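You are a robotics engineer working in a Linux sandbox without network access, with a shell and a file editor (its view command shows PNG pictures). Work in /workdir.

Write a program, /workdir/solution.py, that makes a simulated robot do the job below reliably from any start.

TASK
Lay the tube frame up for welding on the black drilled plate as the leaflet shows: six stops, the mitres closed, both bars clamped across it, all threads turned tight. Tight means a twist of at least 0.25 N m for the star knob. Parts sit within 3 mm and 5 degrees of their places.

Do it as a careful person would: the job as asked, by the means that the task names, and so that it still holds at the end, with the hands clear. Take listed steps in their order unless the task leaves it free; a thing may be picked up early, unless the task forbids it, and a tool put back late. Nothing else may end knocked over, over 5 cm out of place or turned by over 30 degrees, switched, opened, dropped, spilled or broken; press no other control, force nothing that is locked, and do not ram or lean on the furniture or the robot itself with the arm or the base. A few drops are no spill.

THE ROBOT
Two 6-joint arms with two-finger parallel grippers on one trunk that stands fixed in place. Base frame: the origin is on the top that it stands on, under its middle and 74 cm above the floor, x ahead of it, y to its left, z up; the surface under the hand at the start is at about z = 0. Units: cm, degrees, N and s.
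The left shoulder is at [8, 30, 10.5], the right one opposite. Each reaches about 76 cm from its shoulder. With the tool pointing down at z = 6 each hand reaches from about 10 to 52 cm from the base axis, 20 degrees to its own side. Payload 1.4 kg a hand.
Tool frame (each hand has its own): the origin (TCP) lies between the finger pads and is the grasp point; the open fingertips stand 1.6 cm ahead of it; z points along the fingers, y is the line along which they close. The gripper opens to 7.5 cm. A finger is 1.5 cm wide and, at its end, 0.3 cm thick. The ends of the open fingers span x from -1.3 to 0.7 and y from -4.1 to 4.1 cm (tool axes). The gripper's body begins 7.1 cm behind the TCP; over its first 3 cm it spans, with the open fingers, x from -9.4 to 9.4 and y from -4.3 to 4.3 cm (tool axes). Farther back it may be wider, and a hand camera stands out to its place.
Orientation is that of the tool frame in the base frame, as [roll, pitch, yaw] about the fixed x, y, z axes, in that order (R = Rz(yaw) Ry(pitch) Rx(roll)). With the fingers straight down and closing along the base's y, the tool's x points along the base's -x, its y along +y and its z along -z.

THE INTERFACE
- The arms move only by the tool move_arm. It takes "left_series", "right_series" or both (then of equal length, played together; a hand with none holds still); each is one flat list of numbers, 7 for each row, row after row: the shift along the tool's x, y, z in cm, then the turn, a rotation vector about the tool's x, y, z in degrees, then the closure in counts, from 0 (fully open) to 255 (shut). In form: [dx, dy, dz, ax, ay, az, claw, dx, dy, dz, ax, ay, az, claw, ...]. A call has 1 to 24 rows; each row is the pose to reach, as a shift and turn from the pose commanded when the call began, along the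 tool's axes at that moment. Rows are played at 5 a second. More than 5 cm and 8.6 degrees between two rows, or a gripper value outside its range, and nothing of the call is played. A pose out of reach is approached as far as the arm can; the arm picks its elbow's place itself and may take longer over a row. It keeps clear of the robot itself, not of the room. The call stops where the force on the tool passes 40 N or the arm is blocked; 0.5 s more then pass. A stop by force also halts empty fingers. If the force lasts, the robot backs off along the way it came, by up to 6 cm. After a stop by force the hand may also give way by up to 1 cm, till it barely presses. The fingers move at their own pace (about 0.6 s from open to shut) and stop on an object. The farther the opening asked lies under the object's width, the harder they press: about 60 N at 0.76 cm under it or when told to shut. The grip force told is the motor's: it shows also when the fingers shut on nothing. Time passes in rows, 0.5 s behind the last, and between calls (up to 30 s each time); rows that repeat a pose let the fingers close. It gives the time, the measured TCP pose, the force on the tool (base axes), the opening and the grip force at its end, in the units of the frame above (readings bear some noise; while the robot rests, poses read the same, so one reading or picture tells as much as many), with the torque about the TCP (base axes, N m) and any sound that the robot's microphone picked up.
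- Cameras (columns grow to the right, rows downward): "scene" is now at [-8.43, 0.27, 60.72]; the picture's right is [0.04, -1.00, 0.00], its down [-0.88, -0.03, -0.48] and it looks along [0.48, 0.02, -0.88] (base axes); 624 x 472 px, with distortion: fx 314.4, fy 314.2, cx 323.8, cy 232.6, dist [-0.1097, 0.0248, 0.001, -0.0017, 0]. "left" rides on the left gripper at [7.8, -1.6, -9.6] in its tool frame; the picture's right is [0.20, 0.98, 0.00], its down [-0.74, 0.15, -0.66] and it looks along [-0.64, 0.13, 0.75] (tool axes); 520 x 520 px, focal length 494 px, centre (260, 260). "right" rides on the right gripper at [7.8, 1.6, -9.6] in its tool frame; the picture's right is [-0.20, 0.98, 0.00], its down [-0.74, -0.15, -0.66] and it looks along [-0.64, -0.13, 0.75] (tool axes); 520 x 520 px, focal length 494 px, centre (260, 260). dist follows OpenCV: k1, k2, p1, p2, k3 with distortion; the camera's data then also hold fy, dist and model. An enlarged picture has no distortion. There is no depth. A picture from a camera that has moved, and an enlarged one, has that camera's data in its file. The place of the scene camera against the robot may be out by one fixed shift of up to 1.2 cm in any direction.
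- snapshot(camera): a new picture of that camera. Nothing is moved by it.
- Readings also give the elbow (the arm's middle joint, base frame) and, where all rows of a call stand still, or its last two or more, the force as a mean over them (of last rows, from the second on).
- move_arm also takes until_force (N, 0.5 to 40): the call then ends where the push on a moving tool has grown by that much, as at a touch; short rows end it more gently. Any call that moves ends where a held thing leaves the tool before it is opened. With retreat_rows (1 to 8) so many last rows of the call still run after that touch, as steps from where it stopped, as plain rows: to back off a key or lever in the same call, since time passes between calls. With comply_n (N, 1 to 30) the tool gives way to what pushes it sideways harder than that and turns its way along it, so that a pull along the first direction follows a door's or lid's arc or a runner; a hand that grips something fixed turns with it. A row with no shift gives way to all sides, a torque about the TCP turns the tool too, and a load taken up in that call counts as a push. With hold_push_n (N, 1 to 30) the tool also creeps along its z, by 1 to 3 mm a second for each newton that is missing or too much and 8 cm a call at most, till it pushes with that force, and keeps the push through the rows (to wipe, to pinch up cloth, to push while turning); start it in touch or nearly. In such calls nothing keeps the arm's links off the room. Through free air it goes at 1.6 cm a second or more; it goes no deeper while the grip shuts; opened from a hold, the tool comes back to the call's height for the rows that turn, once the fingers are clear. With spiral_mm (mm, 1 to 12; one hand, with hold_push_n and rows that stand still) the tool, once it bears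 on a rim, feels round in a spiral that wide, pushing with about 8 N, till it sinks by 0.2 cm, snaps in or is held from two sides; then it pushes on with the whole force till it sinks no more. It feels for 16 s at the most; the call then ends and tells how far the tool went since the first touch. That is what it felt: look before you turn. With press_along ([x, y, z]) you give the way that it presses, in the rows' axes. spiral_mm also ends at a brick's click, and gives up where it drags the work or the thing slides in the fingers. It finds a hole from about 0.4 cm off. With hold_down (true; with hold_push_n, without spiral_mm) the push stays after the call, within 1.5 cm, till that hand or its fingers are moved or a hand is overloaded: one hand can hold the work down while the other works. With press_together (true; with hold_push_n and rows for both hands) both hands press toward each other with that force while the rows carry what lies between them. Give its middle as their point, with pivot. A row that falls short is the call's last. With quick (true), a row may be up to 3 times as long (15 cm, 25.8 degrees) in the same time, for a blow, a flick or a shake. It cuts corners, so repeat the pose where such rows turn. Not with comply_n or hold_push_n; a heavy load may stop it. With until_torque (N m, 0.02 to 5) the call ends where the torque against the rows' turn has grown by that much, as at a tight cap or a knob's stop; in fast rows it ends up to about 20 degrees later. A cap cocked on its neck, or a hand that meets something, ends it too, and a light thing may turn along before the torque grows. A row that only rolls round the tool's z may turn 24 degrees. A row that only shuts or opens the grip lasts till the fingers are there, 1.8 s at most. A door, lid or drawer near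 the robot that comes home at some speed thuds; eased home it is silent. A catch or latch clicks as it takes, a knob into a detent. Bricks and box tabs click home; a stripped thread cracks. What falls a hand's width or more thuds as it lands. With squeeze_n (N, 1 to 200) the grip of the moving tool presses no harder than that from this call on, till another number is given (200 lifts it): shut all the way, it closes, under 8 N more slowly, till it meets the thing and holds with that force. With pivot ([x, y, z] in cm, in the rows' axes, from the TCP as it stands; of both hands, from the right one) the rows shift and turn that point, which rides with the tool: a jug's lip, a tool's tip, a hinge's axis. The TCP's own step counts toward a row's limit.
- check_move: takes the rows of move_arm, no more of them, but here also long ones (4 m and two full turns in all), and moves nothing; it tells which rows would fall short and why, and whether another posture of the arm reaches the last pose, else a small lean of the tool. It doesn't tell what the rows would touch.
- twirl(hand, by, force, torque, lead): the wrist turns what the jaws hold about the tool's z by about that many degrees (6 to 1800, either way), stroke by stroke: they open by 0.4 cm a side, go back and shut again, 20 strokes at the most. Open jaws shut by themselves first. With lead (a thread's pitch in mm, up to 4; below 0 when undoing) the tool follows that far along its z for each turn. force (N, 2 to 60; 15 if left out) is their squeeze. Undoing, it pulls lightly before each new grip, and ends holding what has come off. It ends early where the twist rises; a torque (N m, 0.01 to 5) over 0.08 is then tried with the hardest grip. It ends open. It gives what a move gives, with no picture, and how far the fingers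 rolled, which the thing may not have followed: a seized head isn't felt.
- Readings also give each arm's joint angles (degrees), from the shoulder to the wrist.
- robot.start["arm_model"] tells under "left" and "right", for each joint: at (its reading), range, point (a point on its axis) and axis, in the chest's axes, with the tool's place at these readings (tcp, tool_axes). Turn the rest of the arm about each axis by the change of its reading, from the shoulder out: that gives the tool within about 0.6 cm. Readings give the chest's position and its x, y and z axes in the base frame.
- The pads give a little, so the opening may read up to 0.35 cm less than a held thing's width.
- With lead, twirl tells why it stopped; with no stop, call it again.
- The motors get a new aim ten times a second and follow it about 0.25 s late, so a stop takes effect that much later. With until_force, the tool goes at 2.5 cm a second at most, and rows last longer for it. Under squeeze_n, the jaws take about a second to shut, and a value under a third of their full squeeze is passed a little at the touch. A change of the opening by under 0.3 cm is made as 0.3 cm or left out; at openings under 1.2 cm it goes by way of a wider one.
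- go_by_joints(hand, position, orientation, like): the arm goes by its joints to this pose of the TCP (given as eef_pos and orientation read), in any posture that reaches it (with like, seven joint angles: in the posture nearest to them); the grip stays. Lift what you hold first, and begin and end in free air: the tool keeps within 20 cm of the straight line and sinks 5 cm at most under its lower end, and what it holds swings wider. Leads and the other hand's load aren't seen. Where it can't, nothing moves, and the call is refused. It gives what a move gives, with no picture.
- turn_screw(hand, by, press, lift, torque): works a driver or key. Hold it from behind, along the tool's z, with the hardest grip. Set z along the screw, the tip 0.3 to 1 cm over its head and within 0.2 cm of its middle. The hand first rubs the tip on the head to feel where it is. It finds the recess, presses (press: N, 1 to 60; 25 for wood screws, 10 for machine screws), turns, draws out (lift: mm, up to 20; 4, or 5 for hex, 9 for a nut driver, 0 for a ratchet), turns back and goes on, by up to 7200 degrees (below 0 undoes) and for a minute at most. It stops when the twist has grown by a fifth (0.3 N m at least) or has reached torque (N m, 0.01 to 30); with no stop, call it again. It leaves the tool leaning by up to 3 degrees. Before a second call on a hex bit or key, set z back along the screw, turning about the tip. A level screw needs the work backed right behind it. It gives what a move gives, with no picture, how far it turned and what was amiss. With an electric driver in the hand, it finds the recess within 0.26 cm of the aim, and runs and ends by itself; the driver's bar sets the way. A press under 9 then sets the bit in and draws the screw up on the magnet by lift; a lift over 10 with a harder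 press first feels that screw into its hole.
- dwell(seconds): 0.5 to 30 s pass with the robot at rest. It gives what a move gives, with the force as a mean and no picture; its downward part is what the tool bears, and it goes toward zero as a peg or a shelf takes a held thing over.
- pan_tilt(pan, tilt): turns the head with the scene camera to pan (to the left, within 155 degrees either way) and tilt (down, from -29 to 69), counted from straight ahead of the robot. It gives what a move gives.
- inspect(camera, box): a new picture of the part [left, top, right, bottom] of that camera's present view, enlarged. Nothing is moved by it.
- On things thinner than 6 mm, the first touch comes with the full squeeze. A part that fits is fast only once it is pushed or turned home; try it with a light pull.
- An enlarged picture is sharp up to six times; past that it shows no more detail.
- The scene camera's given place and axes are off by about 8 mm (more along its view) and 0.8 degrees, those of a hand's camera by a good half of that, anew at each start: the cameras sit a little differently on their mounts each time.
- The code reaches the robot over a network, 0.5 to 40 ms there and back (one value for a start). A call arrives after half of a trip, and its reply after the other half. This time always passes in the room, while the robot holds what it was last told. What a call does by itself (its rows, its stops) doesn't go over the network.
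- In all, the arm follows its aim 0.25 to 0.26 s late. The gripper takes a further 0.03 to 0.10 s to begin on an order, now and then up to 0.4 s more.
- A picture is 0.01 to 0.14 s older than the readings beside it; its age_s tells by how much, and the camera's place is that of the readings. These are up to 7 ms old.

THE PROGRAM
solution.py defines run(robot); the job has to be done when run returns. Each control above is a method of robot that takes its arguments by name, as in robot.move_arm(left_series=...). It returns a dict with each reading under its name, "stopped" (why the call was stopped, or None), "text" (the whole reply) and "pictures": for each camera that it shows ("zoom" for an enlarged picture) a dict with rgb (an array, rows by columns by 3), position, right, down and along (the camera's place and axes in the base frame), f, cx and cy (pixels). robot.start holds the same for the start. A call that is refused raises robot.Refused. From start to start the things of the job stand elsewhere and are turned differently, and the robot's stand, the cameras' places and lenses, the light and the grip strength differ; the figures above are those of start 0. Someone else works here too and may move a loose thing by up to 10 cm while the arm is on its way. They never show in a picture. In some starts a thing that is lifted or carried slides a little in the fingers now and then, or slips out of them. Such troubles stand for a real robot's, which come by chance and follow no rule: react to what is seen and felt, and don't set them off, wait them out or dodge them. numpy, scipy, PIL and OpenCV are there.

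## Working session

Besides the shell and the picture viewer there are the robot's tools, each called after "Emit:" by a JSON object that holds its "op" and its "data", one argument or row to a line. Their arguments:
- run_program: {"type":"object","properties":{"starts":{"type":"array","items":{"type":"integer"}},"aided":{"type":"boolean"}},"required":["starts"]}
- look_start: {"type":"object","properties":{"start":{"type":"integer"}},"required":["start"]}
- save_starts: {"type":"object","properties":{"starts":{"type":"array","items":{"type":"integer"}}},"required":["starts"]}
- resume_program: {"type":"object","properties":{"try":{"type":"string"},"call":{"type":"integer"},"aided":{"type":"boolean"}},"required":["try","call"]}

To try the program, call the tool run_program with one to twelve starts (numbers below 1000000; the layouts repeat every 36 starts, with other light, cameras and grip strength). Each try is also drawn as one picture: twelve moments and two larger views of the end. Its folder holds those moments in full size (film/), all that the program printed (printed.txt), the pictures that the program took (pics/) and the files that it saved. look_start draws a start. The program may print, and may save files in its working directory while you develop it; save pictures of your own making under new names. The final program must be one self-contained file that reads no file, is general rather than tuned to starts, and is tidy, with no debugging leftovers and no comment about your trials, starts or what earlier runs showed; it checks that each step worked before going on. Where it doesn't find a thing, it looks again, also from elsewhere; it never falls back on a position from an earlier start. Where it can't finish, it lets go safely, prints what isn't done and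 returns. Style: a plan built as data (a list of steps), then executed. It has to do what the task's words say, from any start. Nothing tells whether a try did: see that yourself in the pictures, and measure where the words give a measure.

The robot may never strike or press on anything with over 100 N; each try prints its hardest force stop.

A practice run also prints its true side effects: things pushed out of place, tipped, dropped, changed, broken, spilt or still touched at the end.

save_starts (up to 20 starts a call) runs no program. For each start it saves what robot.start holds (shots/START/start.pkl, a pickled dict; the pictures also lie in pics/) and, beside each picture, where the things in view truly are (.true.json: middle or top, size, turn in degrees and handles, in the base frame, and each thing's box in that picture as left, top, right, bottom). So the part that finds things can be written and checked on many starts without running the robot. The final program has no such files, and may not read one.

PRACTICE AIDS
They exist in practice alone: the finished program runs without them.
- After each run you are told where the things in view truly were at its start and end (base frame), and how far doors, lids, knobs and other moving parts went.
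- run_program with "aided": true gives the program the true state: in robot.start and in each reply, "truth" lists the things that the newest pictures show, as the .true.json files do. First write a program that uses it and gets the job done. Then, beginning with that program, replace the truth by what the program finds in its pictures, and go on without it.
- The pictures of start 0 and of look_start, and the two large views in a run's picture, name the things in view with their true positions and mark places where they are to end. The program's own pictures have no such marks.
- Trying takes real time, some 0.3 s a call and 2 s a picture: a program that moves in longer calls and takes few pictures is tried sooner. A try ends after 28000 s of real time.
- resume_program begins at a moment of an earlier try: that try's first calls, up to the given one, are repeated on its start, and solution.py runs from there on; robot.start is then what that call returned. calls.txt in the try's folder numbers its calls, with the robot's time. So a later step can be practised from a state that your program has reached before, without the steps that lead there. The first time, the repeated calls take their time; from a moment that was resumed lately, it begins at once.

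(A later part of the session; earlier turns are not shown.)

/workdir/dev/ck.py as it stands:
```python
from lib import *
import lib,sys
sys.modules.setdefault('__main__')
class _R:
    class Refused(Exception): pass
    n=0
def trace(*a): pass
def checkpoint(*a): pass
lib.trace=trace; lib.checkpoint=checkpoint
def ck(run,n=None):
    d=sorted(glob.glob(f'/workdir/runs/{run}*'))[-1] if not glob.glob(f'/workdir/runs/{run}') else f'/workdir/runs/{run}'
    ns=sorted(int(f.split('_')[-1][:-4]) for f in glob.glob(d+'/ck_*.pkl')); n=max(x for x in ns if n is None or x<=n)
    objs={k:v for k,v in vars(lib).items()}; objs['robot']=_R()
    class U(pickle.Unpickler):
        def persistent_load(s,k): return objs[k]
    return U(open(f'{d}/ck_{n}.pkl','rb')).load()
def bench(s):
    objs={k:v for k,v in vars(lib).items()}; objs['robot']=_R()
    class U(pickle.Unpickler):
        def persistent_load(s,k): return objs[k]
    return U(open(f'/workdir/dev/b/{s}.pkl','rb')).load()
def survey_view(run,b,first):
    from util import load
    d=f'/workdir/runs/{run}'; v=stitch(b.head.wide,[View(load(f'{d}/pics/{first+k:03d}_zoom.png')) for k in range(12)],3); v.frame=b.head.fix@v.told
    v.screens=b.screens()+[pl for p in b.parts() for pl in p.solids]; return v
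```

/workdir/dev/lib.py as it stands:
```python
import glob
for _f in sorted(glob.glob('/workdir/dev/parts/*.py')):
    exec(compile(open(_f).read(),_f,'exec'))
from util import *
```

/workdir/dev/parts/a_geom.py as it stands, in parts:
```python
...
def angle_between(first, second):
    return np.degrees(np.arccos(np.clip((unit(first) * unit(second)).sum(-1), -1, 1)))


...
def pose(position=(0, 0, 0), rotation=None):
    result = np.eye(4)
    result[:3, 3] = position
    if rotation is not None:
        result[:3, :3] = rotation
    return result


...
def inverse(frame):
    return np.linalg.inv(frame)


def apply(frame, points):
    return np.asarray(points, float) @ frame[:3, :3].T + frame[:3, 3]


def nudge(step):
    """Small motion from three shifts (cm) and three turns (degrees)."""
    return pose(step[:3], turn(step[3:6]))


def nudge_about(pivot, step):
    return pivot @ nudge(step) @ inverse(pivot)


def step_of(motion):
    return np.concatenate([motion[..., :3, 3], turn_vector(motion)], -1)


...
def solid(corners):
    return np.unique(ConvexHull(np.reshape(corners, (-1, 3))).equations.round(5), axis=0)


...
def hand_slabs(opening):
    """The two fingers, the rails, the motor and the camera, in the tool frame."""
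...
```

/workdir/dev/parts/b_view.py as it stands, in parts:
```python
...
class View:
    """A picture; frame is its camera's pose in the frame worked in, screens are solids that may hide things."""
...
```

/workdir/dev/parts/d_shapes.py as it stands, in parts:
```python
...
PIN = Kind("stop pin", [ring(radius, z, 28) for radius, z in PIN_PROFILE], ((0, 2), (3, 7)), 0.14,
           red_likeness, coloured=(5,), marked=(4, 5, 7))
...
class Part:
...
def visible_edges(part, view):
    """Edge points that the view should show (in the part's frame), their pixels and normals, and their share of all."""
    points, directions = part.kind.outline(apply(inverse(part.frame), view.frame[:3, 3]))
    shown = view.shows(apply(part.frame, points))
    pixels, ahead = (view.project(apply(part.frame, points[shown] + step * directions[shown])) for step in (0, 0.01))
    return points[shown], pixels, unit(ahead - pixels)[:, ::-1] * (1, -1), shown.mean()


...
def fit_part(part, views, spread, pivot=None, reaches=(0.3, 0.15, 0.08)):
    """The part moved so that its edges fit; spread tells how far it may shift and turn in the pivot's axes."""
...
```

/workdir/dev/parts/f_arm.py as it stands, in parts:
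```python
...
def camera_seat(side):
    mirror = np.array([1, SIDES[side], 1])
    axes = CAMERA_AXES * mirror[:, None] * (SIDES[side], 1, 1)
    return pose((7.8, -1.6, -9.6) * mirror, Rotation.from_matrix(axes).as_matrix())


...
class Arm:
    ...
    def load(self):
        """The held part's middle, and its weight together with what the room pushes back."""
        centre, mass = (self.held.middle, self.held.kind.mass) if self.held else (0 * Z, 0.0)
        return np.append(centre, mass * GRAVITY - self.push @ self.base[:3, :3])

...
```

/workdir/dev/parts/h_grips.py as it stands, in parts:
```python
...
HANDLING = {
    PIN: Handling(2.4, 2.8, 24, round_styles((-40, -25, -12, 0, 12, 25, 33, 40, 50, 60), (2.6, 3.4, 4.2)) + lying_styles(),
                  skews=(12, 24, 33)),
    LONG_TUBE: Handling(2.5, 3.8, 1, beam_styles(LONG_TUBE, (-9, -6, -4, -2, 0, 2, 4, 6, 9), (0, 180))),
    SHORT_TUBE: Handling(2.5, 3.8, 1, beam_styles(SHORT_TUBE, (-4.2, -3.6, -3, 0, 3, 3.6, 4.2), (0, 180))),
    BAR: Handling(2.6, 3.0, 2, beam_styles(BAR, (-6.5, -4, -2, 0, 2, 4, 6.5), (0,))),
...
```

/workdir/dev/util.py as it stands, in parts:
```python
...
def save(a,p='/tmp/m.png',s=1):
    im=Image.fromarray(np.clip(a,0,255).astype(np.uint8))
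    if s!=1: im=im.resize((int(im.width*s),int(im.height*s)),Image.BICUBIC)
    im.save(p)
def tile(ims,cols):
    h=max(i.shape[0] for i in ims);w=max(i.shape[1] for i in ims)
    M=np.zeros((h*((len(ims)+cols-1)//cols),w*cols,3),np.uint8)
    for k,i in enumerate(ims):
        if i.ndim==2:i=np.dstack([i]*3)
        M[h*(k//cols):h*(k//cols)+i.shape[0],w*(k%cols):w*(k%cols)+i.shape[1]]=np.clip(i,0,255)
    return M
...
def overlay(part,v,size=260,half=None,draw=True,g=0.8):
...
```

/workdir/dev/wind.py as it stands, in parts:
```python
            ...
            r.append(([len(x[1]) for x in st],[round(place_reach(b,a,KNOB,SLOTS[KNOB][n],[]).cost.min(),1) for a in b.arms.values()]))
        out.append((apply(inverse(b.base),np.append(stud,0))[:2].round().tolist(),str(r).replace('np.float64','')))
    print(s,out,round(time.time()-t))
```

```bash
cd /workdir/runs/044_start110; grep -n "carry\|SETB\|stock\|TEXT\|grip\|miss\|refind\|drag" trace.txt | sed -n 1,70p | cut -c1-260 | tail -48; ls tr | grep pano | head -5; cat cks.txt | cut -c1-40
```

```text
59:[152] TEXT check_move ['every row is in reach']
60:[155] refind stop p m0.86 s0.93 c0.97 v0.66 #20 [-0.03 -0.01 -0.02]
61:[155] miss [ 0.03 -0.05  0.03]
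62:[156] grip 2.33 53.80
64:[160] SETBACK the left hand does not hold the stop pin
65:[161] TEXT move_arm ['stopped in row 1 (left hand): the held thing left the tool; the commanded pose is now the measured one']
66:[161] SETBACK the left arm was stopped: stopped in row 1 (left hand): the held thing left the tool; the commanded pose is now the measured one
70:[185] stock [('clamp ', 40.0, -36.8, 0.7, 0, 0.99), ('blue b', 29.9, -25.3, 1.4, 0, 0.8), ('clamp ', 16.1, -42.6, 0.7, 0, 0.68), ('star k', 42.7, -47.0, 1.5, 0, 1.0), ('star k', 45.5, -20.4, 1.5, 0, 0.97), ('long t', 38.0, 30.4, 1.2, 0, 0.96), ('short ', 25
74:[185] carry stop pin left 1 10.86 [-27.54  -8.46   0.02] [-10.   10.    2.3] [-87.  34.  77.  70.  -2.  -4.] [-42.  10. 106.  65.  -2.  11.] 5.20
75:[191] refind stop p m0.87 s0.87 c0.97 v1.00 #25 [-0.12 -0.01  0.1 ]
76:[192] TEXT check_move ['every row is in reach']
77:[195] refind stop p m0.92 s0.92 c0.97 v1.00 #26 [ 0.01 -0.03 -0.06]
78:[195] miss [-0.03 -0.05 -0.02]
79:[196] grip 2.29 54.00
80:[197] TEXT move_arm ['stopped in row 6 (left hand): the held thing left the tool; the commanded pose is now the measured one']
81:[197] SETBACK the left arm was stopped: stopped in row 6 (left hand): the held thing left the tool; the commanded pose is now the measured one
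85:[222] stock [('clamp ', 40.0, -36.8, 0.7, 0, 0.99), ('blue b', 29.9, -25.3, 1.4, 0, 0.81), ('clamp ', 16.1, -42.6, 0.7, 0, 0.68), ('star k', 42.7, -47.0, 1.5, 0, 1.0), ('star k', 45.5, -20.4, 1.5, 0, 0.98), ('long t', 38.0, 30.4, 1.2, 0, 0.96), ('short ', 2
89:[222] carry stop pin left 1 11.86 [-21.45 -20.89   0.01] [-10.   10.    2.3] [-69.  44.  66.  63. -26. 105.] [-21.  -6. 129.  56. -27.  95.] 5.20
90:[229] refind stop p m0.62 s0.89 c0.50 v1.00 #31 [-0.13  0.05 -0.  ]
91:[230] TEXT check_move ['every row is in reach']
92:[233] refind stop p m0.69 s0.99 c0.50 v1.00 #32 [ 0.06 -0.13  0.12]
93:[233] miss [-0.07  0.14 -0.08]
94:[234] grip 2.33 54.10
103:[246] carry stop pin left None 36.10 [-24.85  -8.46   1.2 ] [18.44 39.37  1.2 ] [-79.  22. 101.  42.  -4. -10.] [16. 45. 65. 56.  2. 13.] 7.50
104:[250] refind stop p m0.92 s0.92 c0.97 v1.00 #36 [-0.1  -0.16 -0.12]
105:[251] TEXT check_move ['every row is in reach']
106:[254] refind stop p m0.94 s0.94 c0.98 v1.00 #37 [0.01 0.16 0.15]
107:[254] miss [ 0.18 -0.05 -0.21]
108:[255] grip 5.36 53.60
111:[263] carry stop pin left 5 14.23 [18.44 39.37  1.2 ] [ 0.  15.   2.3] [ 30.  47.  67.  65. -49. -91.] [  3.  12. 122.  49. -44.  85.] 5.20
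112:[267] refind stop p m0.87 s0.89 c0.97 v0.90 #39 [-0.64 -0.4   0.04]
113:[268] TEXT check_move ['every row is in reach']
114:[271] refind stop p m0.68 s0.97 c0.50 v1.00 #40 [0.   0.05 0.04]
115:[271] miss [-0.    0.01 -0.08]
116:[272] grip 2.29 54.10
125:[285] SETBACK no stop pin is found that can be brought to its place
131:[306] stock [('clamp ', 40.0, -36.8, 0.7, 0, 0.99), ('blue b', 29.9, -25.3, 1.4, 0, 0.8), ('clamp ', 16.1, -42.6, 0.7, 0, 0.66), ('star k', 42.7, -47.0, 1.5, 0, 0.98), ('long t', 38.0, 30.4, 1.2, 0, 0.96), ('short ', 25.1, 48.9, 1.2, 0, 0.95), ('star k', 4
135:[306] SETBACK no stop pin is found that can be brought to its place
141:[325] stock [('clamp ', 40.0, -36.8, 0.7, 0, 0.99), ('blue b', 29.9, -25.3, 1.4, 0, 0.81), ('clamp ', 16.1, -42.6, 0.7, 0, 0.68), ('star k', 45.5, -20.4, 1.5, 0, 0.99), ('star k', 42.7, -47.0, 1.5, 0, 0.98), ('long t', 38.0, 30.4, 1.2, 0, 0.97), ('short ',
145:[325] SETBACK no stop pin is found that can be brought to its place
151:[344] stock [('clamp ', 40.0, -36.8, 0.7, 0, 0.99), ('blue b', 29.9, -25.3, 1.4, 0, 0.8), ('clamp ', 16.1, -42.6, 0.7, 0, 0.68), ('star k', 42.7, -47.0, 1.5, 0, 0.99), ('long t', 38.0, 30.4, 1.2, 0, 0.96), ('star k', 45.5, -20.4, 1.5, 0, 0.95), ('short ', 
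155:[344] SETBACK no stop pin is found that can be brought to its place
161:[364] stock [('clamp ', 40.0, -36.8, 0.7, 0, 0.99), ('blue b', 29.9, -25.3, 1.4, 0, 0.8), ('clamp ', 16.1, -42.6, 0.7, 0, 0.7), ('star k', 45.5, -20.4, 1.5, 0, 0.99), ('star k', 42.7, -47.0, 1.5, 0, 0.99), ('long t', 38.0, 30.4, 1.2, 0, 0.96), ('short ', 2
165:[364] SETBACK no stop pin is found that can be brought to its place
171:[383] stock [('clamp ', 40.0, -36.8, 0.7, 0, 0.99), ('blue b', 29.9, -25.3, 1.4, 0, 0.81), ('clamp ', 16.1, -42.6, 0.7, 0, 0.66), ('star k', 45.5, -20.4, 1.5, 0, 0.99), ('star k', 42.7, -47.0, 1.5, 0, 0.98), ('long t', 38.0, 30.4, 1.2, 0, 0.96), ('short ',
175:[383] SETBACK no stop pin is found that can be brought to its place
181:[402] stock [('clamp ', 40.0, -36.8, 0.7, 0, 0.99), ('blue b', 29.9, -25.3, 1.4, 0, 0.81), ('clamp ', 16.1, -42.6, 0.7, 0, 0.68), ('star k', 45.5, -20.4, 1.5, 0, 0.99), ('star k', 42.7, -47.0, 1.5, 0, 0.99), ('long t', 38.0, 30.4, 1.2, 0, 0.96), ('short ',
185:[402] SETBACK no stop pin is found that can be brought to its place
pano001.jpg
pano002.jpg
pano024.jpg
pano030.jpg
pano049.jpg
32 step 1 next 177s cpu 38 [('insp', 24,
54 step 2 next 259s cpu 44 [('insp', 24,
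81 step 3 next 345s cpu 52 [('insp', 24,
81 step 4 next 345s cpu 52 [('insp', 24,
100 stop pin 411s cpu 61 [('insp', 24, 3
120 stop pin 466s cpu 67 [('insp', 24, 3
141 stop pin 532s cpu 75 [('insp', 24, 3
185 recovered, step 4 661s cpu 101 [('in
222 recovered, step 4 762s cpu 124 [('in
246 stop pin 825s cpu 128 [('insp', 54, 
263 stop pin 873s cpu 131 [('insp', 54, 
285 stop pin 921s cpu 133 [('insp', 54, 
306 recovered, step 4 978s cpu 149 [('in
325 recovered, step 4 1028s cpu 165 [('i
344 recovered, step 4 1087s cpu 180 [('i
364 recovered, step 4 1139s cpu 198 [('i
383 recovered, step 4 1197s cpu 220 [('i
402 recovered, step 4 1260s cpu 240 [('i
421 recovered, step 4 1327s cpu 261 [('i
440 recovered, step 4 1390s cpu 281 [('i
442 end 1407s cpu 283 [('insp', 190, 298
```

```bash
cd /workdir/runs/044_start110; sed -n '56,67p;116,134p' trace.txt | cut -c1-600; sed -n 155,163p calls.txt | cut -c1-200; python3 - <<'E'
import sys; sys.path.insert(0,'/workdir/dev')
from util import *
im=cv2.imread('tr/pano049.jpg')[...,::-1]; print(im.shape); save(im[350:1150,500:1700])
E
```

```text
[141] measure stop p m0.85 s0.91 c0.98 v0.72 #18 [-0.04 -0.03  0.14  0.45 -0.15  0.  ]
[141] carry stop pin left 5 9.37 [-13.92  -8.2    0.03] [ 0.  15.   2.3] [ -73.   27.   90.   64.   -2. -108.] [-33.  12. 105.  64.  -2. -88.] 5.20
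[151] refind stop p m0.80 s0.86 c0.97 v0.73 #19 [0.01 0.07 0.03]
[152] TEXT check_move ['every row is in reach']
[155] refind stop p m0.86 s0.93 c0.97 v0.66 #20 [-0.03 -0.01 -0.02]
[155] miss [ 0.03 -0.05  0.03]
[156] grip 2.33 53.80
[160] holes 12 [ 0.04  0.05  0.05 -0.09  0.    0.12]
[160] SETBACK the left hand does not hold the stop pin
[161] TEXT move_arm ['stopped in row 1 (left hand): the held thing left the tool; the commanded pose is now the measured one']
[161] SETBACK the left arm was stopped: stopped in row 1 (left hand): the held thing left the tool; the commanded pose is now the measured one
[183] head stop p m0.84 s0.90 c0.97 v0.73 #21 [-0.05  0.05  0.13 -0.26 -0.63  0.  ]
[272] grip 2.29 54.10
[277] holes 9 [-0.03 -0.01  0.01  0.1   0.04 -0.01]
[277] load stop p m0.66 s1.00 c0.50 v0.73 #41 [-0.19 -0.08 -0.11 -0.07  0.36 -0.08]
[279] holes 6 [-0.03 -0.04  0.02  0.08  0.2   0.02]
[279] load stop p m0.66 s1.00 c0.50 v0.77 #42 [ 0.01  0.   -0.03 -0.13 -0.21 -0.12]
[279] aim [-0.08 -0.13 -0.1 ] [ 0.1  -0.2  -0.01  0.02  0.09 -0.08]
[280] enter [-0.02  0.04 -0.11] [0.9, -0.5, -0.6]
[281] down [0.02 0.   0.13] [0.0, 1.6, 2.2]
[285] measure stop p m0.68 s0.98 c0.50 v0.93 #43 [ 0.01 -0.03  0.24 -0.24  0.3   0.  ]
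[285] SETBACK no stop pin is found that can be brought to its place
[302] head stop p m0.84 s0.90 c0.97 v0.73 #44 [-0.05  0.04  0.14 -0.28 -0.66  0.  ]
[303] head stop p m0.90 s0.96 c0.98 v0.72 #45 [-0.02  0.03  0.04 -0.13 -0.41  0.  ]
[304] head stop p m0.90 s0.97 c0.98 v0.71 #46 [-0.02  0.04  0.03 -0.06 -0.58  0.  ]
[305] head stop p m0.91 s0.94 c0.97 v0.84 #47 [-0.05 -0.04  0.24  0.14 -0.5   0.  ]
[306] head stop p m0.91 s0.97 c0.98 v0.72 #48 [-0.03 -0.04  0.1   0.06 -0.32  0.  ]
[306] stock [('clamp ', 40.0, -36.8, 0.7, 0, 0.99), ('blue b', 29.9, -25.3, 1.4, 0, 0.8), ('clamp ', 16.1, -42.6, 0.7, 0, 0.66), ('star k', 42.7, -47.0, 1.5, 0, 0.98), ('long t', 38.0, 30.4, 1.2, 0, 0.96), ('short ', 25.1, 48.9, 1.2, 0, 0.95), ('star k', 45.5, -20.4, 1.5, 0, 0.95), ('short ', 30.9, 37.5, 1.2, 0, 0.93), ('stop p', 36.4, 21.2, 1.2, 90, 0.85), ('long t', 36.8, 23.7, 1.2, 0, 0.82)] {}
[306] pano 49
[306] truth [('stop p', 34.5, 16.0, 5.0, -39.0, 0), ('stop p', 44.5, -9.0, 5.0, 106.0, 0), ('stop p', 24.5, -9.0, 5.0, 55.0, 0), ('stop p', 24.5, 11.0, 5.0, -106.0, 0), ('stop p', 36.8, 21.0, 1.2, -105.0, 90), ('long m', 37.2, 23.5, 1.3, -4.0, 0), ('long m', 38.5, 30.2, 1.3, -8.0, 0), ('short ', 31.4, 37.4, 1.3, 8.0, 0), ('short ', 25.7, 48.8, 1.3, 162.0, 0), ('orange', 16.1, -42.6, 0.7, 136.0, 0), ('orange', 40.0, -37.0, 0.7, 84.0, 0), ('star k', 45.7, -20.7, 1.5, -5.0, 0), ('star k', 42.7, -47.2, 1.5, -98.0, 0)]
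[306] STEP 4 set the six stops 572.60 563.00
155 331.9 s snapshot
156 333.9 s move_arm
157 335.6 s move_arm
158 337.8 s move_arm
159 339.1 s move_arm
160 339.1 s snapshot
161 340.0 s move_arm
162 340.7 s go_by_joints
163 341.6 s move_arm
(1915, 2817, 3)
```

View /tmp/m.png

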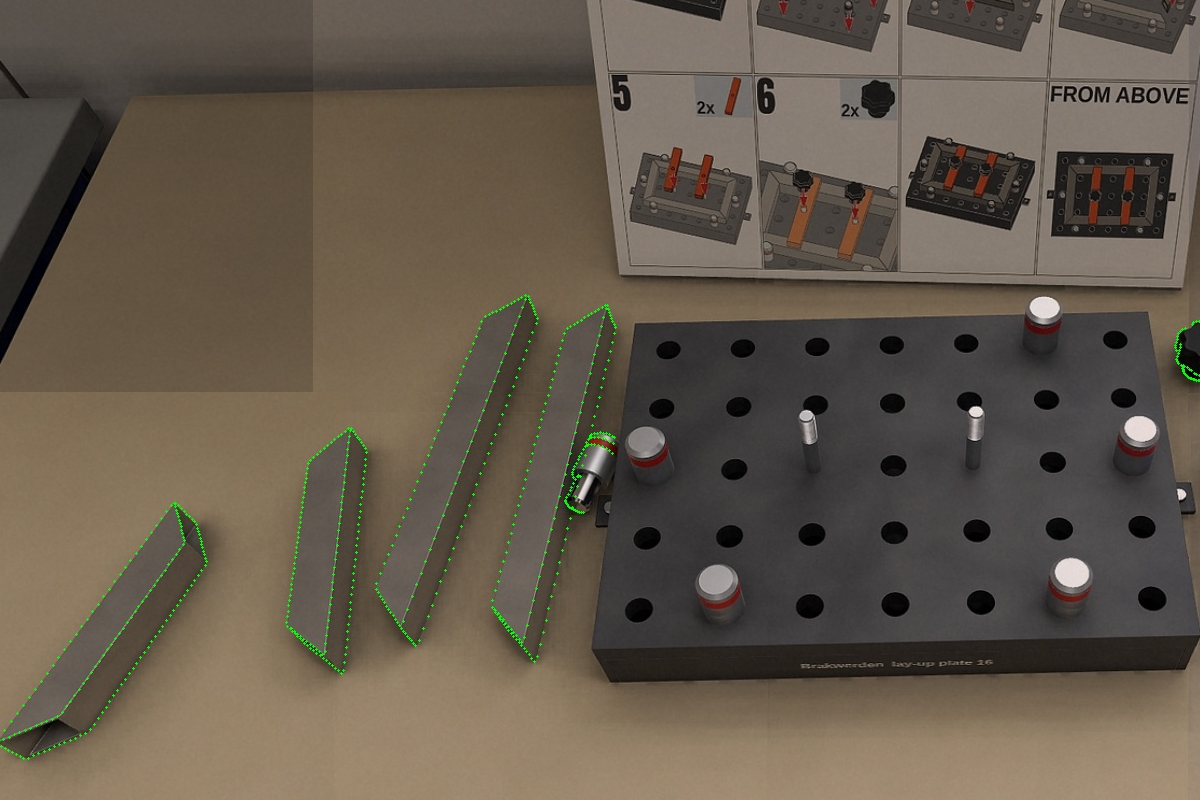

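```bash
cd /workdir/runs/044_start113; grep -n "SETB" trace.txt | cut -c1-150; n=$(grep -n "does not go into" trace.txt | head -1 | cut -d: -f1); awk -v n=$n 'NR>n-52 && NR<n+3' trace.txt | grep -v "feel\|holes" | cut -c1-210; echo; n=$(grep -n "does not go into" trace.txt | tail -1 | cut -d: -f1); awk -v n=$n 'NR>n && NR<n+30' trace.txt | grep -v "feel\|holes" | cut -c1-210
```

```text
19:[95] SETBACK the right arm was stopped: stopped in row 19 (right hand): the held thing left the tool; the commanded pose is now the measured one
59:[170] SETBACK the right arm was stopped: stopped in row 10 (right hand): the held thing left the tool; the commanded pose is now the measured one
168:[312] SETBACK the stop pin does not go into its place
228:[366] SETBACK the stop pin does not go into its place
279:[415] SETBACK the stop pin does not go into its place
392:[562] SETBACK the long tube is not seen to lie where it was put
[267] load stop p m0.60 s0.90 c0.50 v0.80 #39 [-0.   -0.01  0.01  0.18 -0.04  0.08]
[267] aim [ 0.17 -0.14 -0.03] [ 0.01  0.06 -0.06  0.12  0.21 -0.03]
[269] load stop p m0.65 s0.96 c0.50 v0.81 #40 [-0.1  -0.03  0.09  0.6  -4.61  0.31]
[269] aim [-0.07 -0.04 -0.41] [ 0.01  0.11 -0.57  0.53  0.19 -0.03]
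[271] load stop p m0.60 s0.89 c0.50 v0.84 #41 [ 0.   -0.   -0.01  0.56 -0.89  0.33]
[271] aim [ 0.05 -0.06 -0.01] [ 0.04  0.08 -0.64  0.63  0.22 -0.06]
[272] enter [0.1  0.4  1.21] [2.0, -0.2, 4.1]
[280] load stop p m0.61 s0.91 c0.50 v0.80 #42 [-0.03 -0.01  0.03  0.63 -3.01  0.39]
[282] load stop p m0.60 s0.89 c0.50 v0.82 #43 [ 0.   -0.   -0.    0.37  0.27  0.25]
[282] aim [0.04 0.03 0.13] [ 0.    0.03 -0.41  0.48  0.19 -0.17]
[283] enter [0.09 0.28 1.26] [2.5, -0.6, 5.0]
[291] load stop p m0.61 s0.91 c0.50 v0.82 #44 [0.02 0.01 0.06 0.31 0.37 0.21]
[293] load stop p m0.67 s1.00 c0.50 v0.82 #45 [ 0.    0.   -0.    0.2   0.15  0.13]
[293] aim [ 0.03 -0.05 -0.01] [-0.01 -0.01 -0.23  0.27  0.44 -0.1 ]
[294] enter [0.05 0.33 1.2 ] [1.7, -1.0, 3.6]
[302] load stop p m0.64 s0.96 c0.50 v0.82 #46 [ 0.   -0.    0.    0.13  0.11  0.08]
[304] load stop p m0.66 s0.98 c0.50 v0.82 #47 [ 0.    0.   -0.    0.15  0.13  0.1 ]
[304] aim [ 0.14 -0.05  0.17] [ 0.02 -0.2   0.17  0.03  0.43 -0.12]
[305] enter [-0.03  0.54  1.28] [1.1, 0.2, 4.1]
[312] SETBACK the stop pin does not go into its place
[315] STEP 4 set the six stops 615.80 618.20
[315] carry stop pin right 3 24.48 [ 22.78 -25.87   0.09] [10.  10.   2.3] [ -17.   47.   63.   62.   23. -105.] [  27.   41.   68.   63.   24. -104.] 5.20

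[418] STEP 4 set the six stops 829.90 832.40
[418] carry stop pin right None 18.18 [ 22.78 -25.87   0.09] [-10.   -0.    2.3] [ -17.   47.   63.   62.   23. -105.] [ 73.   5. 118.  60. -25.  75.] 5.20
[421] load stop p m0.64 s0.96 c0.50 v0.80 #67 [-0.05 -0.01  0.07 -0.02  0.21 -0.01]
[423] load stop p m0.66 s0.98 c0.50 v0.82 #68 [-0.01 -0.    0.02 -0.01 -0.01 -0.01]
[423] aim [ 0.06  0.   -0.3 ] [-0.01 -0.2  -0.22  0.38 -0.03 -0.15]
[424] enter [ 0.07 -0.02  1.12] [-2.3, 0.4, 5.8]
[432] load stop p m0.64 s0.95 c0.50 v0.79 #69 [ 0.01  0.   -0.01  0.   -0.05  0.  ]
[434] load stop p m0.66 s0.98 c0.50 v0.82 #70 [-0.01 -0.    0.02 -0.03  0.08 -0.02]
[434] aim [ 0.02 -0.02 -0.05] [-0.07 -0.44 -0.09  0.26  0.02 -0.07]
[435] enter [0.07 0.   1.1 ] [-2.1, 3.3, 6.2]
[443] load stop p m0.65 s0.98 c0.50 v0.79 #71 [ 0.02  0.   -0.02 -0.02 -0.11 -0.01]
```

```bash
cd /workdir/runs/044_start14; n=$(grep -n "something lies" trace.txt | head -1 | cut -d: -f1); awk -v n=$n 'NR>n-24 && NR<n+8' trace.txt | grep -v "ends" | cut -c1-170; n=$(grep -n "cannot get to" trace.txt | head -1 | cut -d: -f1); awk -v n=$n 'NR>n-7 && NR<n+3' trace.txt | cut -c1-330
```

```text
[220] aim [ 0.03 -0.01 -0.05] [ 0.04 -0.13 -0.07  0.05  0.41 -0.08]
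[221] enter [-0.01  0.02  0.2 ] [0.3, -0.1, 0.9]
[222] down [-0.01  0.04  0.14] [0.7, -1.0, 3.4]
[226] measure stop p m0.62 s0.91 c0.50 v0.91 #33 [-0.01  0.04  0.17 -0.32 -0.08  0.  ]
[226] STEP 5 lay the long tubes 447.30 486.10
[226] carry long tube left 1 11.11 [-5.33 30.11 -0.01] [7.45 0.   4.5 ] [  3.  -8. 135.  34.   1.   3.] [-39.  42.  58.  67. -16. -49.] 5.30
[233] refind long t m0.73 s0.94 c0.97 v0.55 #34 [ 0.21  0.02 -0.08]
[234] TEXT check_move ['every row is in reach']
[237] refind long t m0.79 s0.98 c0.97 v0.66 #35 [0.05 0.02 0.04]
[237] miss [-0.11 -0.   -0.19]
[238] grip 2.46 58.50
[241] holes 4 [ 0.05  0.   -0.02 -0.   -0.05  0.03]
[243] load long t m0.00 s0.91 c0.00 v0.00 #38 [ 0.24  0.02 -0.15  0.49 -0.52  0.46]
[245] holes 4 [ 0.01 -0.03  0.06 -0.17 -0.07  0.12]
[247] load long t m0.00 s0.98 c0.00 v0.00 #41 [-0.02 -0.   -0.07 -0.07  0.37 -0.03]
[247] aim [-0.02 -0.15 -0.16] [ 0.   -0.12 -0.15  0.22  0.13  0.04]
[248] enter [-0.02  0.   -0.11] [2.4, -2.5, -1.7]
[250] holes 4 [ 0.02  0.07  0.01 -0.01  0.04  0.15]
[252] load long t m0.00 s0.85 c0.00 v0.00 #44 [-0.07 -0.02 -0.1  -0.23 -0.69 -0.12]
[252] settle [ 0.05 -0.02  0.6  -0.98  0.18  0.2 ]
[252] SETBACK something lies under the long tube
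[255] STEP 5 lay the long tubes 534.80 535.70
[255] carry long tube left 1 25.46 [-5.07 30.14 -0.05] [7.45 0.   4.5 ] [  3.  -8. 135.  34.   1.   2.] [-39.  42.  58.  67. -16. -49.] 5.30
[257] holes 4 [ 0.02  0.02 -0.    0.03 -0.08  0.07]
[259] load long t m0.00 s0.91 c0.00 v0.00 #47 [ 0.09  0.    0.15 -0.01 -0.81  0.17]
[261] holes 4 [ 0.02 -0.05  0.06 -0.14 -0.12  0.05]
[634] TEXT check_move ['every row is in reach']
[637] refind star k m0.65 s0.94 c0.50 v1.00 #165 [0.01 0.07 0.06]
[637] miss [ 0.03  0.08 -0.23]
[638] grip 3.84 58.80
[639] TEXT move_arm ["left hand out of reach, approached as far as the arm can: row 1 (row 1: the arm would meet the robot's body; short by 1.1 cm and 1.0 degrees)"]
[641] TEXT move_arm ["left hand out of reach, approached as far as the arm can: row 1 (row 1: the arm would meet the robot's body; short by 1.3 cm and 1.0 degrees)"]
[641] SETBACK the left hand cannot get to a pose on its way
[645] STEP 12 start the star knobs 1125.90 1126.90
[645] carry star knob left None 15.57 [-26.43 -18.08   0.03] [ 0.97 47.13 -0.  ] [-84.  23. 104.  13. -14. -16.] [ 20.  11. 120.  34.  38.  65.] 6.70
```

```bash
cd /workdir/runs/044_start113; grep -n "^\[2[56][0-9]\]" trace.txt | cut -c1-170 | tail -12; sed -n 283,325p trace.txt | grep -v "holes" | cut -c1-120 | sed -n 12,45p; python3 - <<'E'
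import sys; sys.path.insert(0,'/workdir/dev')
from util import *
ims=[cv2.imread(f'tr/{n:03d}.jpg')[...,::-1] for n in (36,37,38,39,40,42,47,70)]
save(tile(ims,4))
E
```

```text
110:[257] TEXT check_move ['every row is in reach']
111:[260] refind stop p m0.70 s1.00 c0.50 v1.00 #37 [0.02 0.04 0.03]
112:[260] miss [ 0.05 -0.05 -0.09]
113:[261] grip 2.30 57.60
114:[265] holes 7 [-0.12 -0.07 -0.01 -0.07 -0.04 -0.02]
115:[265] load stop p m0.59 s0.88 c0.50 v0.78 #38 [ 0.06  0.   -0.08 -0.46 -0.14 -0.21]
116:[267] holes 6 [-0.02  0.02  0.   -0.06  0.    0.03]
117:[267] load stop p m0.60 s0.90 c0.50 v0.80 #39 [-0.   -0.01  0.01  0.18 -0.04  0.08]
118:[267] aim [ 0.17 -0.14 -0.03] [ 0.01  0.06 -0.06  0.12  0.21 -0.03]
119:[269] holes 8 [-0.02 -0.03  0.01 -0.05  0.01 -0.03]
120:[269] load stop p m0.65 s0.96 c0.50 v0.81 #40 [-0.1  -0.03  0.09  0.6  -4.61  0.31]
121:[269] aim [-0.07 -0.04 -0.41] [ 0.01  0.11 -0.57  0.53  0.19 -0.03]
[434] load stop p m0.66 s0.98 c0.50 v0.82 #70 [-0.01 -0.    0.02 -0.03  0.08 -0.02]
[434] aim [ 0.02 -0.02 -0.05] [-0.07 -0.44 -0.09  0.26  0.02 -0.07]
[435] enter [0.07 0.   1.1 ] [-2.1, 3.3, 6.2]
[436] feel [ 0.41 -0.22  2.18] [-0.8, -3.4, 1.0]
[437] feel [ 0.48 -0.37  2.19] [-1.2, -2.9, 0.0]
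[438] feel [ 0.58 -0.22  2.19] [-1.4, -2.0, 0.9]
[439] feel [ 0.61 -0.38  2.19] [-1.3, -2.2, 0.4]
[440] feel [ 0.75 -0.39  2.2 ] [-2.1, -2.2, 0.4]
[441] feel [0.04 0.15 2.01] [-6.4, -0.5, 2.4]
[443] load stop p m0.65 s0.98 c0.50 v0.79 #71 [ 0.02  0.   -0.02 -0.02 -0.11 -0.01]
[445] load stop p m0.66 s0.98 c0.50 v0.82 #72 [-0.02 -0.01  0.02  0.01  0.1   0.  ]
[445] aim [-0.08 -0.08 -0.08] [-0.18 -0.48 -0.17  0.23  0.12  0.13]
[446] enter [0.06 0.04 1.09] [-1.4, 0.4, 6.5]
[447] feel [ 0.44 -0.24  2.19] [-0.5, -1.8, 0.6]
[448] feel [ 0.45 -0.24  2.19] [-1.6, -2.7, 1.4]
[449] feel [ 0.68 -0.27  2.19] [-1.8, -1.2, 1.8]
[450] feel [ 0.87 -0.36  2.2 ] [-0.4, -2.8, 0.3]
[451] feel [ 0.87 -0.47  2.19] [-1.7, -2.3, 1.7]
[452] feel [0.1  0.1  2.04] [-5.9, -0.1, 1.8]
[454] load stop p m0.64 s0.95 c0.50 v0.79 #73 [ 0.01  0.   -0.01  0.02 -0.07  0.01]
[456] load stop p m0.67 s1.00 c0.50 v0.82 #74 [-0.01 -0.    0.02 -0.02  0.07 -0.01]
[456] aim [ 0.07 -0.08  0.05] [-0.   -0.41 -0.08  0.19  0.03  0.05]
[457] enter [0.08 0.01 1.15] [-1.9, 1.9, 6.3]
[458] feel [ 0.43 -0.07  2.25] [-1.8, -3.4, 1.4]
[459] feel [ 0.51 -0.28  2.23] [-1.0, -2.6, 1.1]
```

View /tmp/m.png

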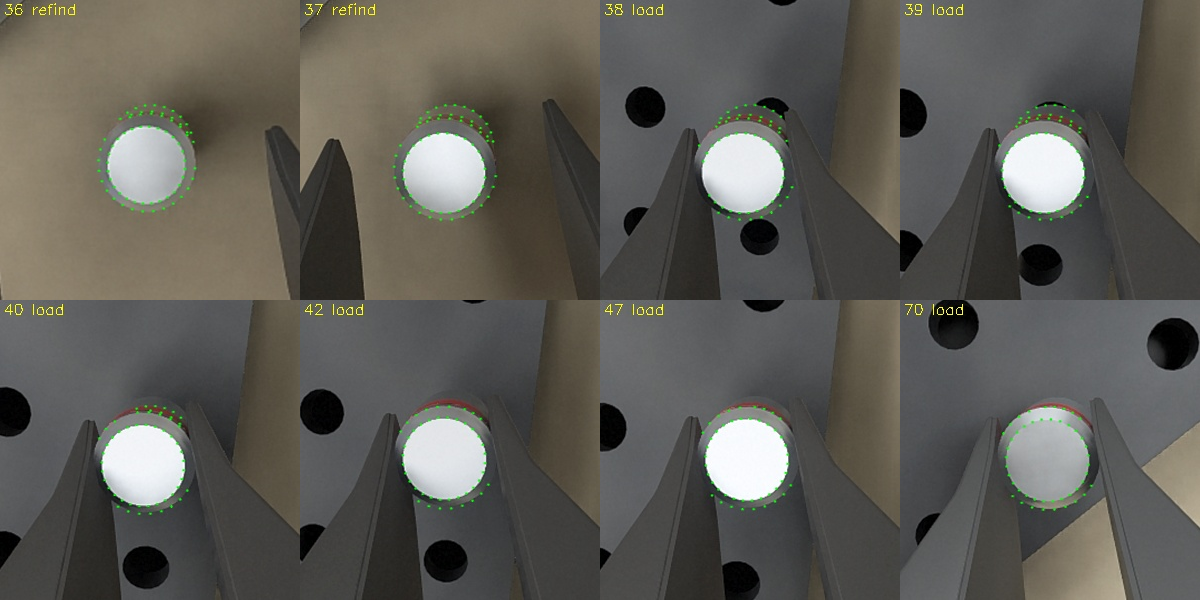

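```bash
cd /workdir/dev; grep -n "snapshot" ../runs/044_start113/calls.txt | awk '$1+0>=262 && $1+0<=305' | head -20; ls ../runs/044_start113/pics | sed -n '1,400p' | grep right | tr '\n' ' ' | cut -c1-900; cat ../runs/044_start113/cks.txt | cut -c1-30 | head -16
```

```text
265:265 515.4 s snapshot
267:267 517.6 s snapshot
269:269 519.5 s snapshot
271:271 521.8 s snapshot
280:280 543.6 s snapshot
282:282 545.5 s snapshot
291:291 567.2 s snapshot
293:293 569.1 s snapshot
302:302 591.0 s snapshot
304:304 592.9 s snapshot
000_right.json 000_right.png 080_right.json 080_right.png 083_right.json 083_right.png 086_right.json 086_right.png 088_right.json 088_right.png 090_right.json 090_right.png 095_right.json 095_right.png 099_right.json 099_right.png 1000_right.json 1000_right.png 1002_right.json 1002_right.png 1011_right.json 1011_right.png 1014_right.json 1014_right.png 101_right.json 101_right.png 104_right.json 104_right.png 1088_right.json 1088_right.png 108_right.json 108_right.png 112_right.json 112_right.png 143_right.json 143_right.png 147_right.json 147_right.png 153_right.json 153_right.png 155_right.json 155_right.png 162_right.json 162_right.png 167_right.json 167_right.png 171_right.json 171_right.png 178_right.json 178_right.png 180_right.json 180_right.png 186_right.json 186_right.png 191_right.json 191_right.png 195_right.json 195_right.png 227_right.json 227_right.png 231_right.json 231_r
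32 step 1 next 196s cpu 39 [('
57 step 2 next 291s cpu 46 [('
85 step 3 next 380s cpu 54 [('
85 step 4 next 380s cpu 54 [('
116 recovered, step 4 462s cpu
137 stop pin 538s cpu 88 [('in
159 stop pin 598s cpu 94 [('in
192 recovered, step 4 679s cpu
213 stop pin 740s cpu 126 [('i
232 stop pin 782s cpu 131 [('i
252 stop pin 824s cpu 134 [('i
315 recovered, step 4 998s cpu
369 recovered, step 4 1155s cp
418 recovered, step 4 1320s cp
468 stop pin 1482s cpu 157 [('
496 stop pin 1542s cpu 161 [('
```

```bash
cd /workdir/dev; ls ../runs/044_start113/pics | grep "^3[0-9][0-9]_right.png\|^2[6-9][0-9]_right.png" | tr '\n' ' '; cat > /tmp/t3.py <<'E'
import sys; sys.path.insert(0,'/workdir/dev')
from ck import *
import time
b=ck('044_start113',315); arm=b.arms['right']; held=arm.held
print(step_of(held.frame), step_of(inverse(HANDLING[PIN].grips[b.carry.style])), angle_between(held.frame[:3,2],-Z))
fs=[f for f in sorted(glob.glob('/workdir/runs/044_start113/pics/[23]??_right.png')) if 295<=int(f.split('/')[-1][:3])<=350]; print([f[-13:-10] for f in fs])
ims=[]
for f in fs[2:14:2]:
    v=View(load(f)); v.frame=camera_seat('right')@nudge(arm.errors[12:18]); v.screens=[solid(c) for c in hand_slabs(2.3)[:2]]; v.__dict__['table']=np.full((100,100,3),(150,130,97),np.float32)
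    tool=np.eye(4); spread=(0.25,0.06,0.25,0.6,4,0.6)
    top=pose(apply(held.frame,5*Z)); out=[]
    for sw in range(-15,16,3):
        t=fit_part(Part(PIN,nudge_about(top,np.array([0,0,0,0,sw,0.]))@held.frame),[v],spread,tool); n=len(visible_edges(t,v)[0]); out.append((round((t.support-0.5)*n),round(t.support,2),n,round(angle_between(t.frame[:3,2],-Z),1),t))
    print([o[:4] for o in out]); ims.append(overlay(max(out,key=lambda o:o[0])[4],v,300,2.2))
save(tile(ims,3))
E
OMP_NUM_THREADS=1 python3 /tmp/t3.py | sed 's/np.float64//g'
```

```text
264_right.png 268_right.png 272_right.png 277_right.png 279_right.png 285_right.png 290_right.png 294_right.png 299_right.png 301_right.png 303_right.png 305_right.png 315_right.png 317_right.png 327_right.png 329_right.png 339_right.png 341_right.png 355_right.png 357_right.png 366_right.png 368_right.png 378_right.png 380_right.png 382_right.png 392_right.png 394_right.png 396_right.png 398_right.png [ -2.662  -0.311   4.319 138.786  81.645  42.774] [ -2.139   0.      4.587   0.    155.      0.   ] 32.567721490972616
['299', '301', '303', '305', '315', '317', '327', '329', '339', '341']
[(18, (0.89), 46, (32.8)), (18, (0.89), 46, (32.1)), (24, (0.93), 55, (29.1)), (18, (0.91), 45, (32.5)), (26, (0.96), 55, (29.2)), (18, (0.91), 45, (32.5)), (18, (0.91), 45, (32.4)), (26, (0.96), 55, (29.2)), (26, (0.98), 55, (29.1)), (25, (0.9), 62, (24.1)), (11, (0.65), 72, (17.2))]
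[(19, (0.91), 46, (32.1)), (18, (0.89), 46, (32.6)), (22, (0.91), 55, (29.1)), (19, (0.91), 46, (32.5)), (24, (0.93), 55, (29.1)), (18, (0.91), 45, (32.5)), (18, (0.91), 45, (32.4)), (24, (0.93), 55, (29.1)), (24, (0.93), 55, (29.1)), (22, (0.87), 60, (24.7)), (12, (0.67), 72, (19.2))]
[(20, (0.93), 46, (32.8)), (22, (0.98), 46, (31.6)), (24, (1.0), 49, (29.8)), (21, (0.96), 46, (32.6)), (21, (0.96), 46, (32.4)), (21, (0.96), 46, (32.5)), (21, (0.96), 46, (32.4)), (20, (0.93), 46, (32.3)), (19, (0.91), 46, (30.5)), (21, (0.85), 60, (26.1)), (25, (1.0), 50, (29.6))]
[(20, (0.93), 46, (32.8)), (21, (0.96), 46, (32.0)), (25, (1.0), 50, (29.8)), (21, (0.96), 46, (32.6)), (21, (0.96), 46, (32.4)), (21, (0.96), 46, (32.5)), (21, (0.96), 46, (32.4)), (21, (0.96), 46, (32.4)), (21, (0.96), 46, (30.1)), (24, (0.9), 60, (26.3)), (23, (0.88), 60, (25.7))]
```

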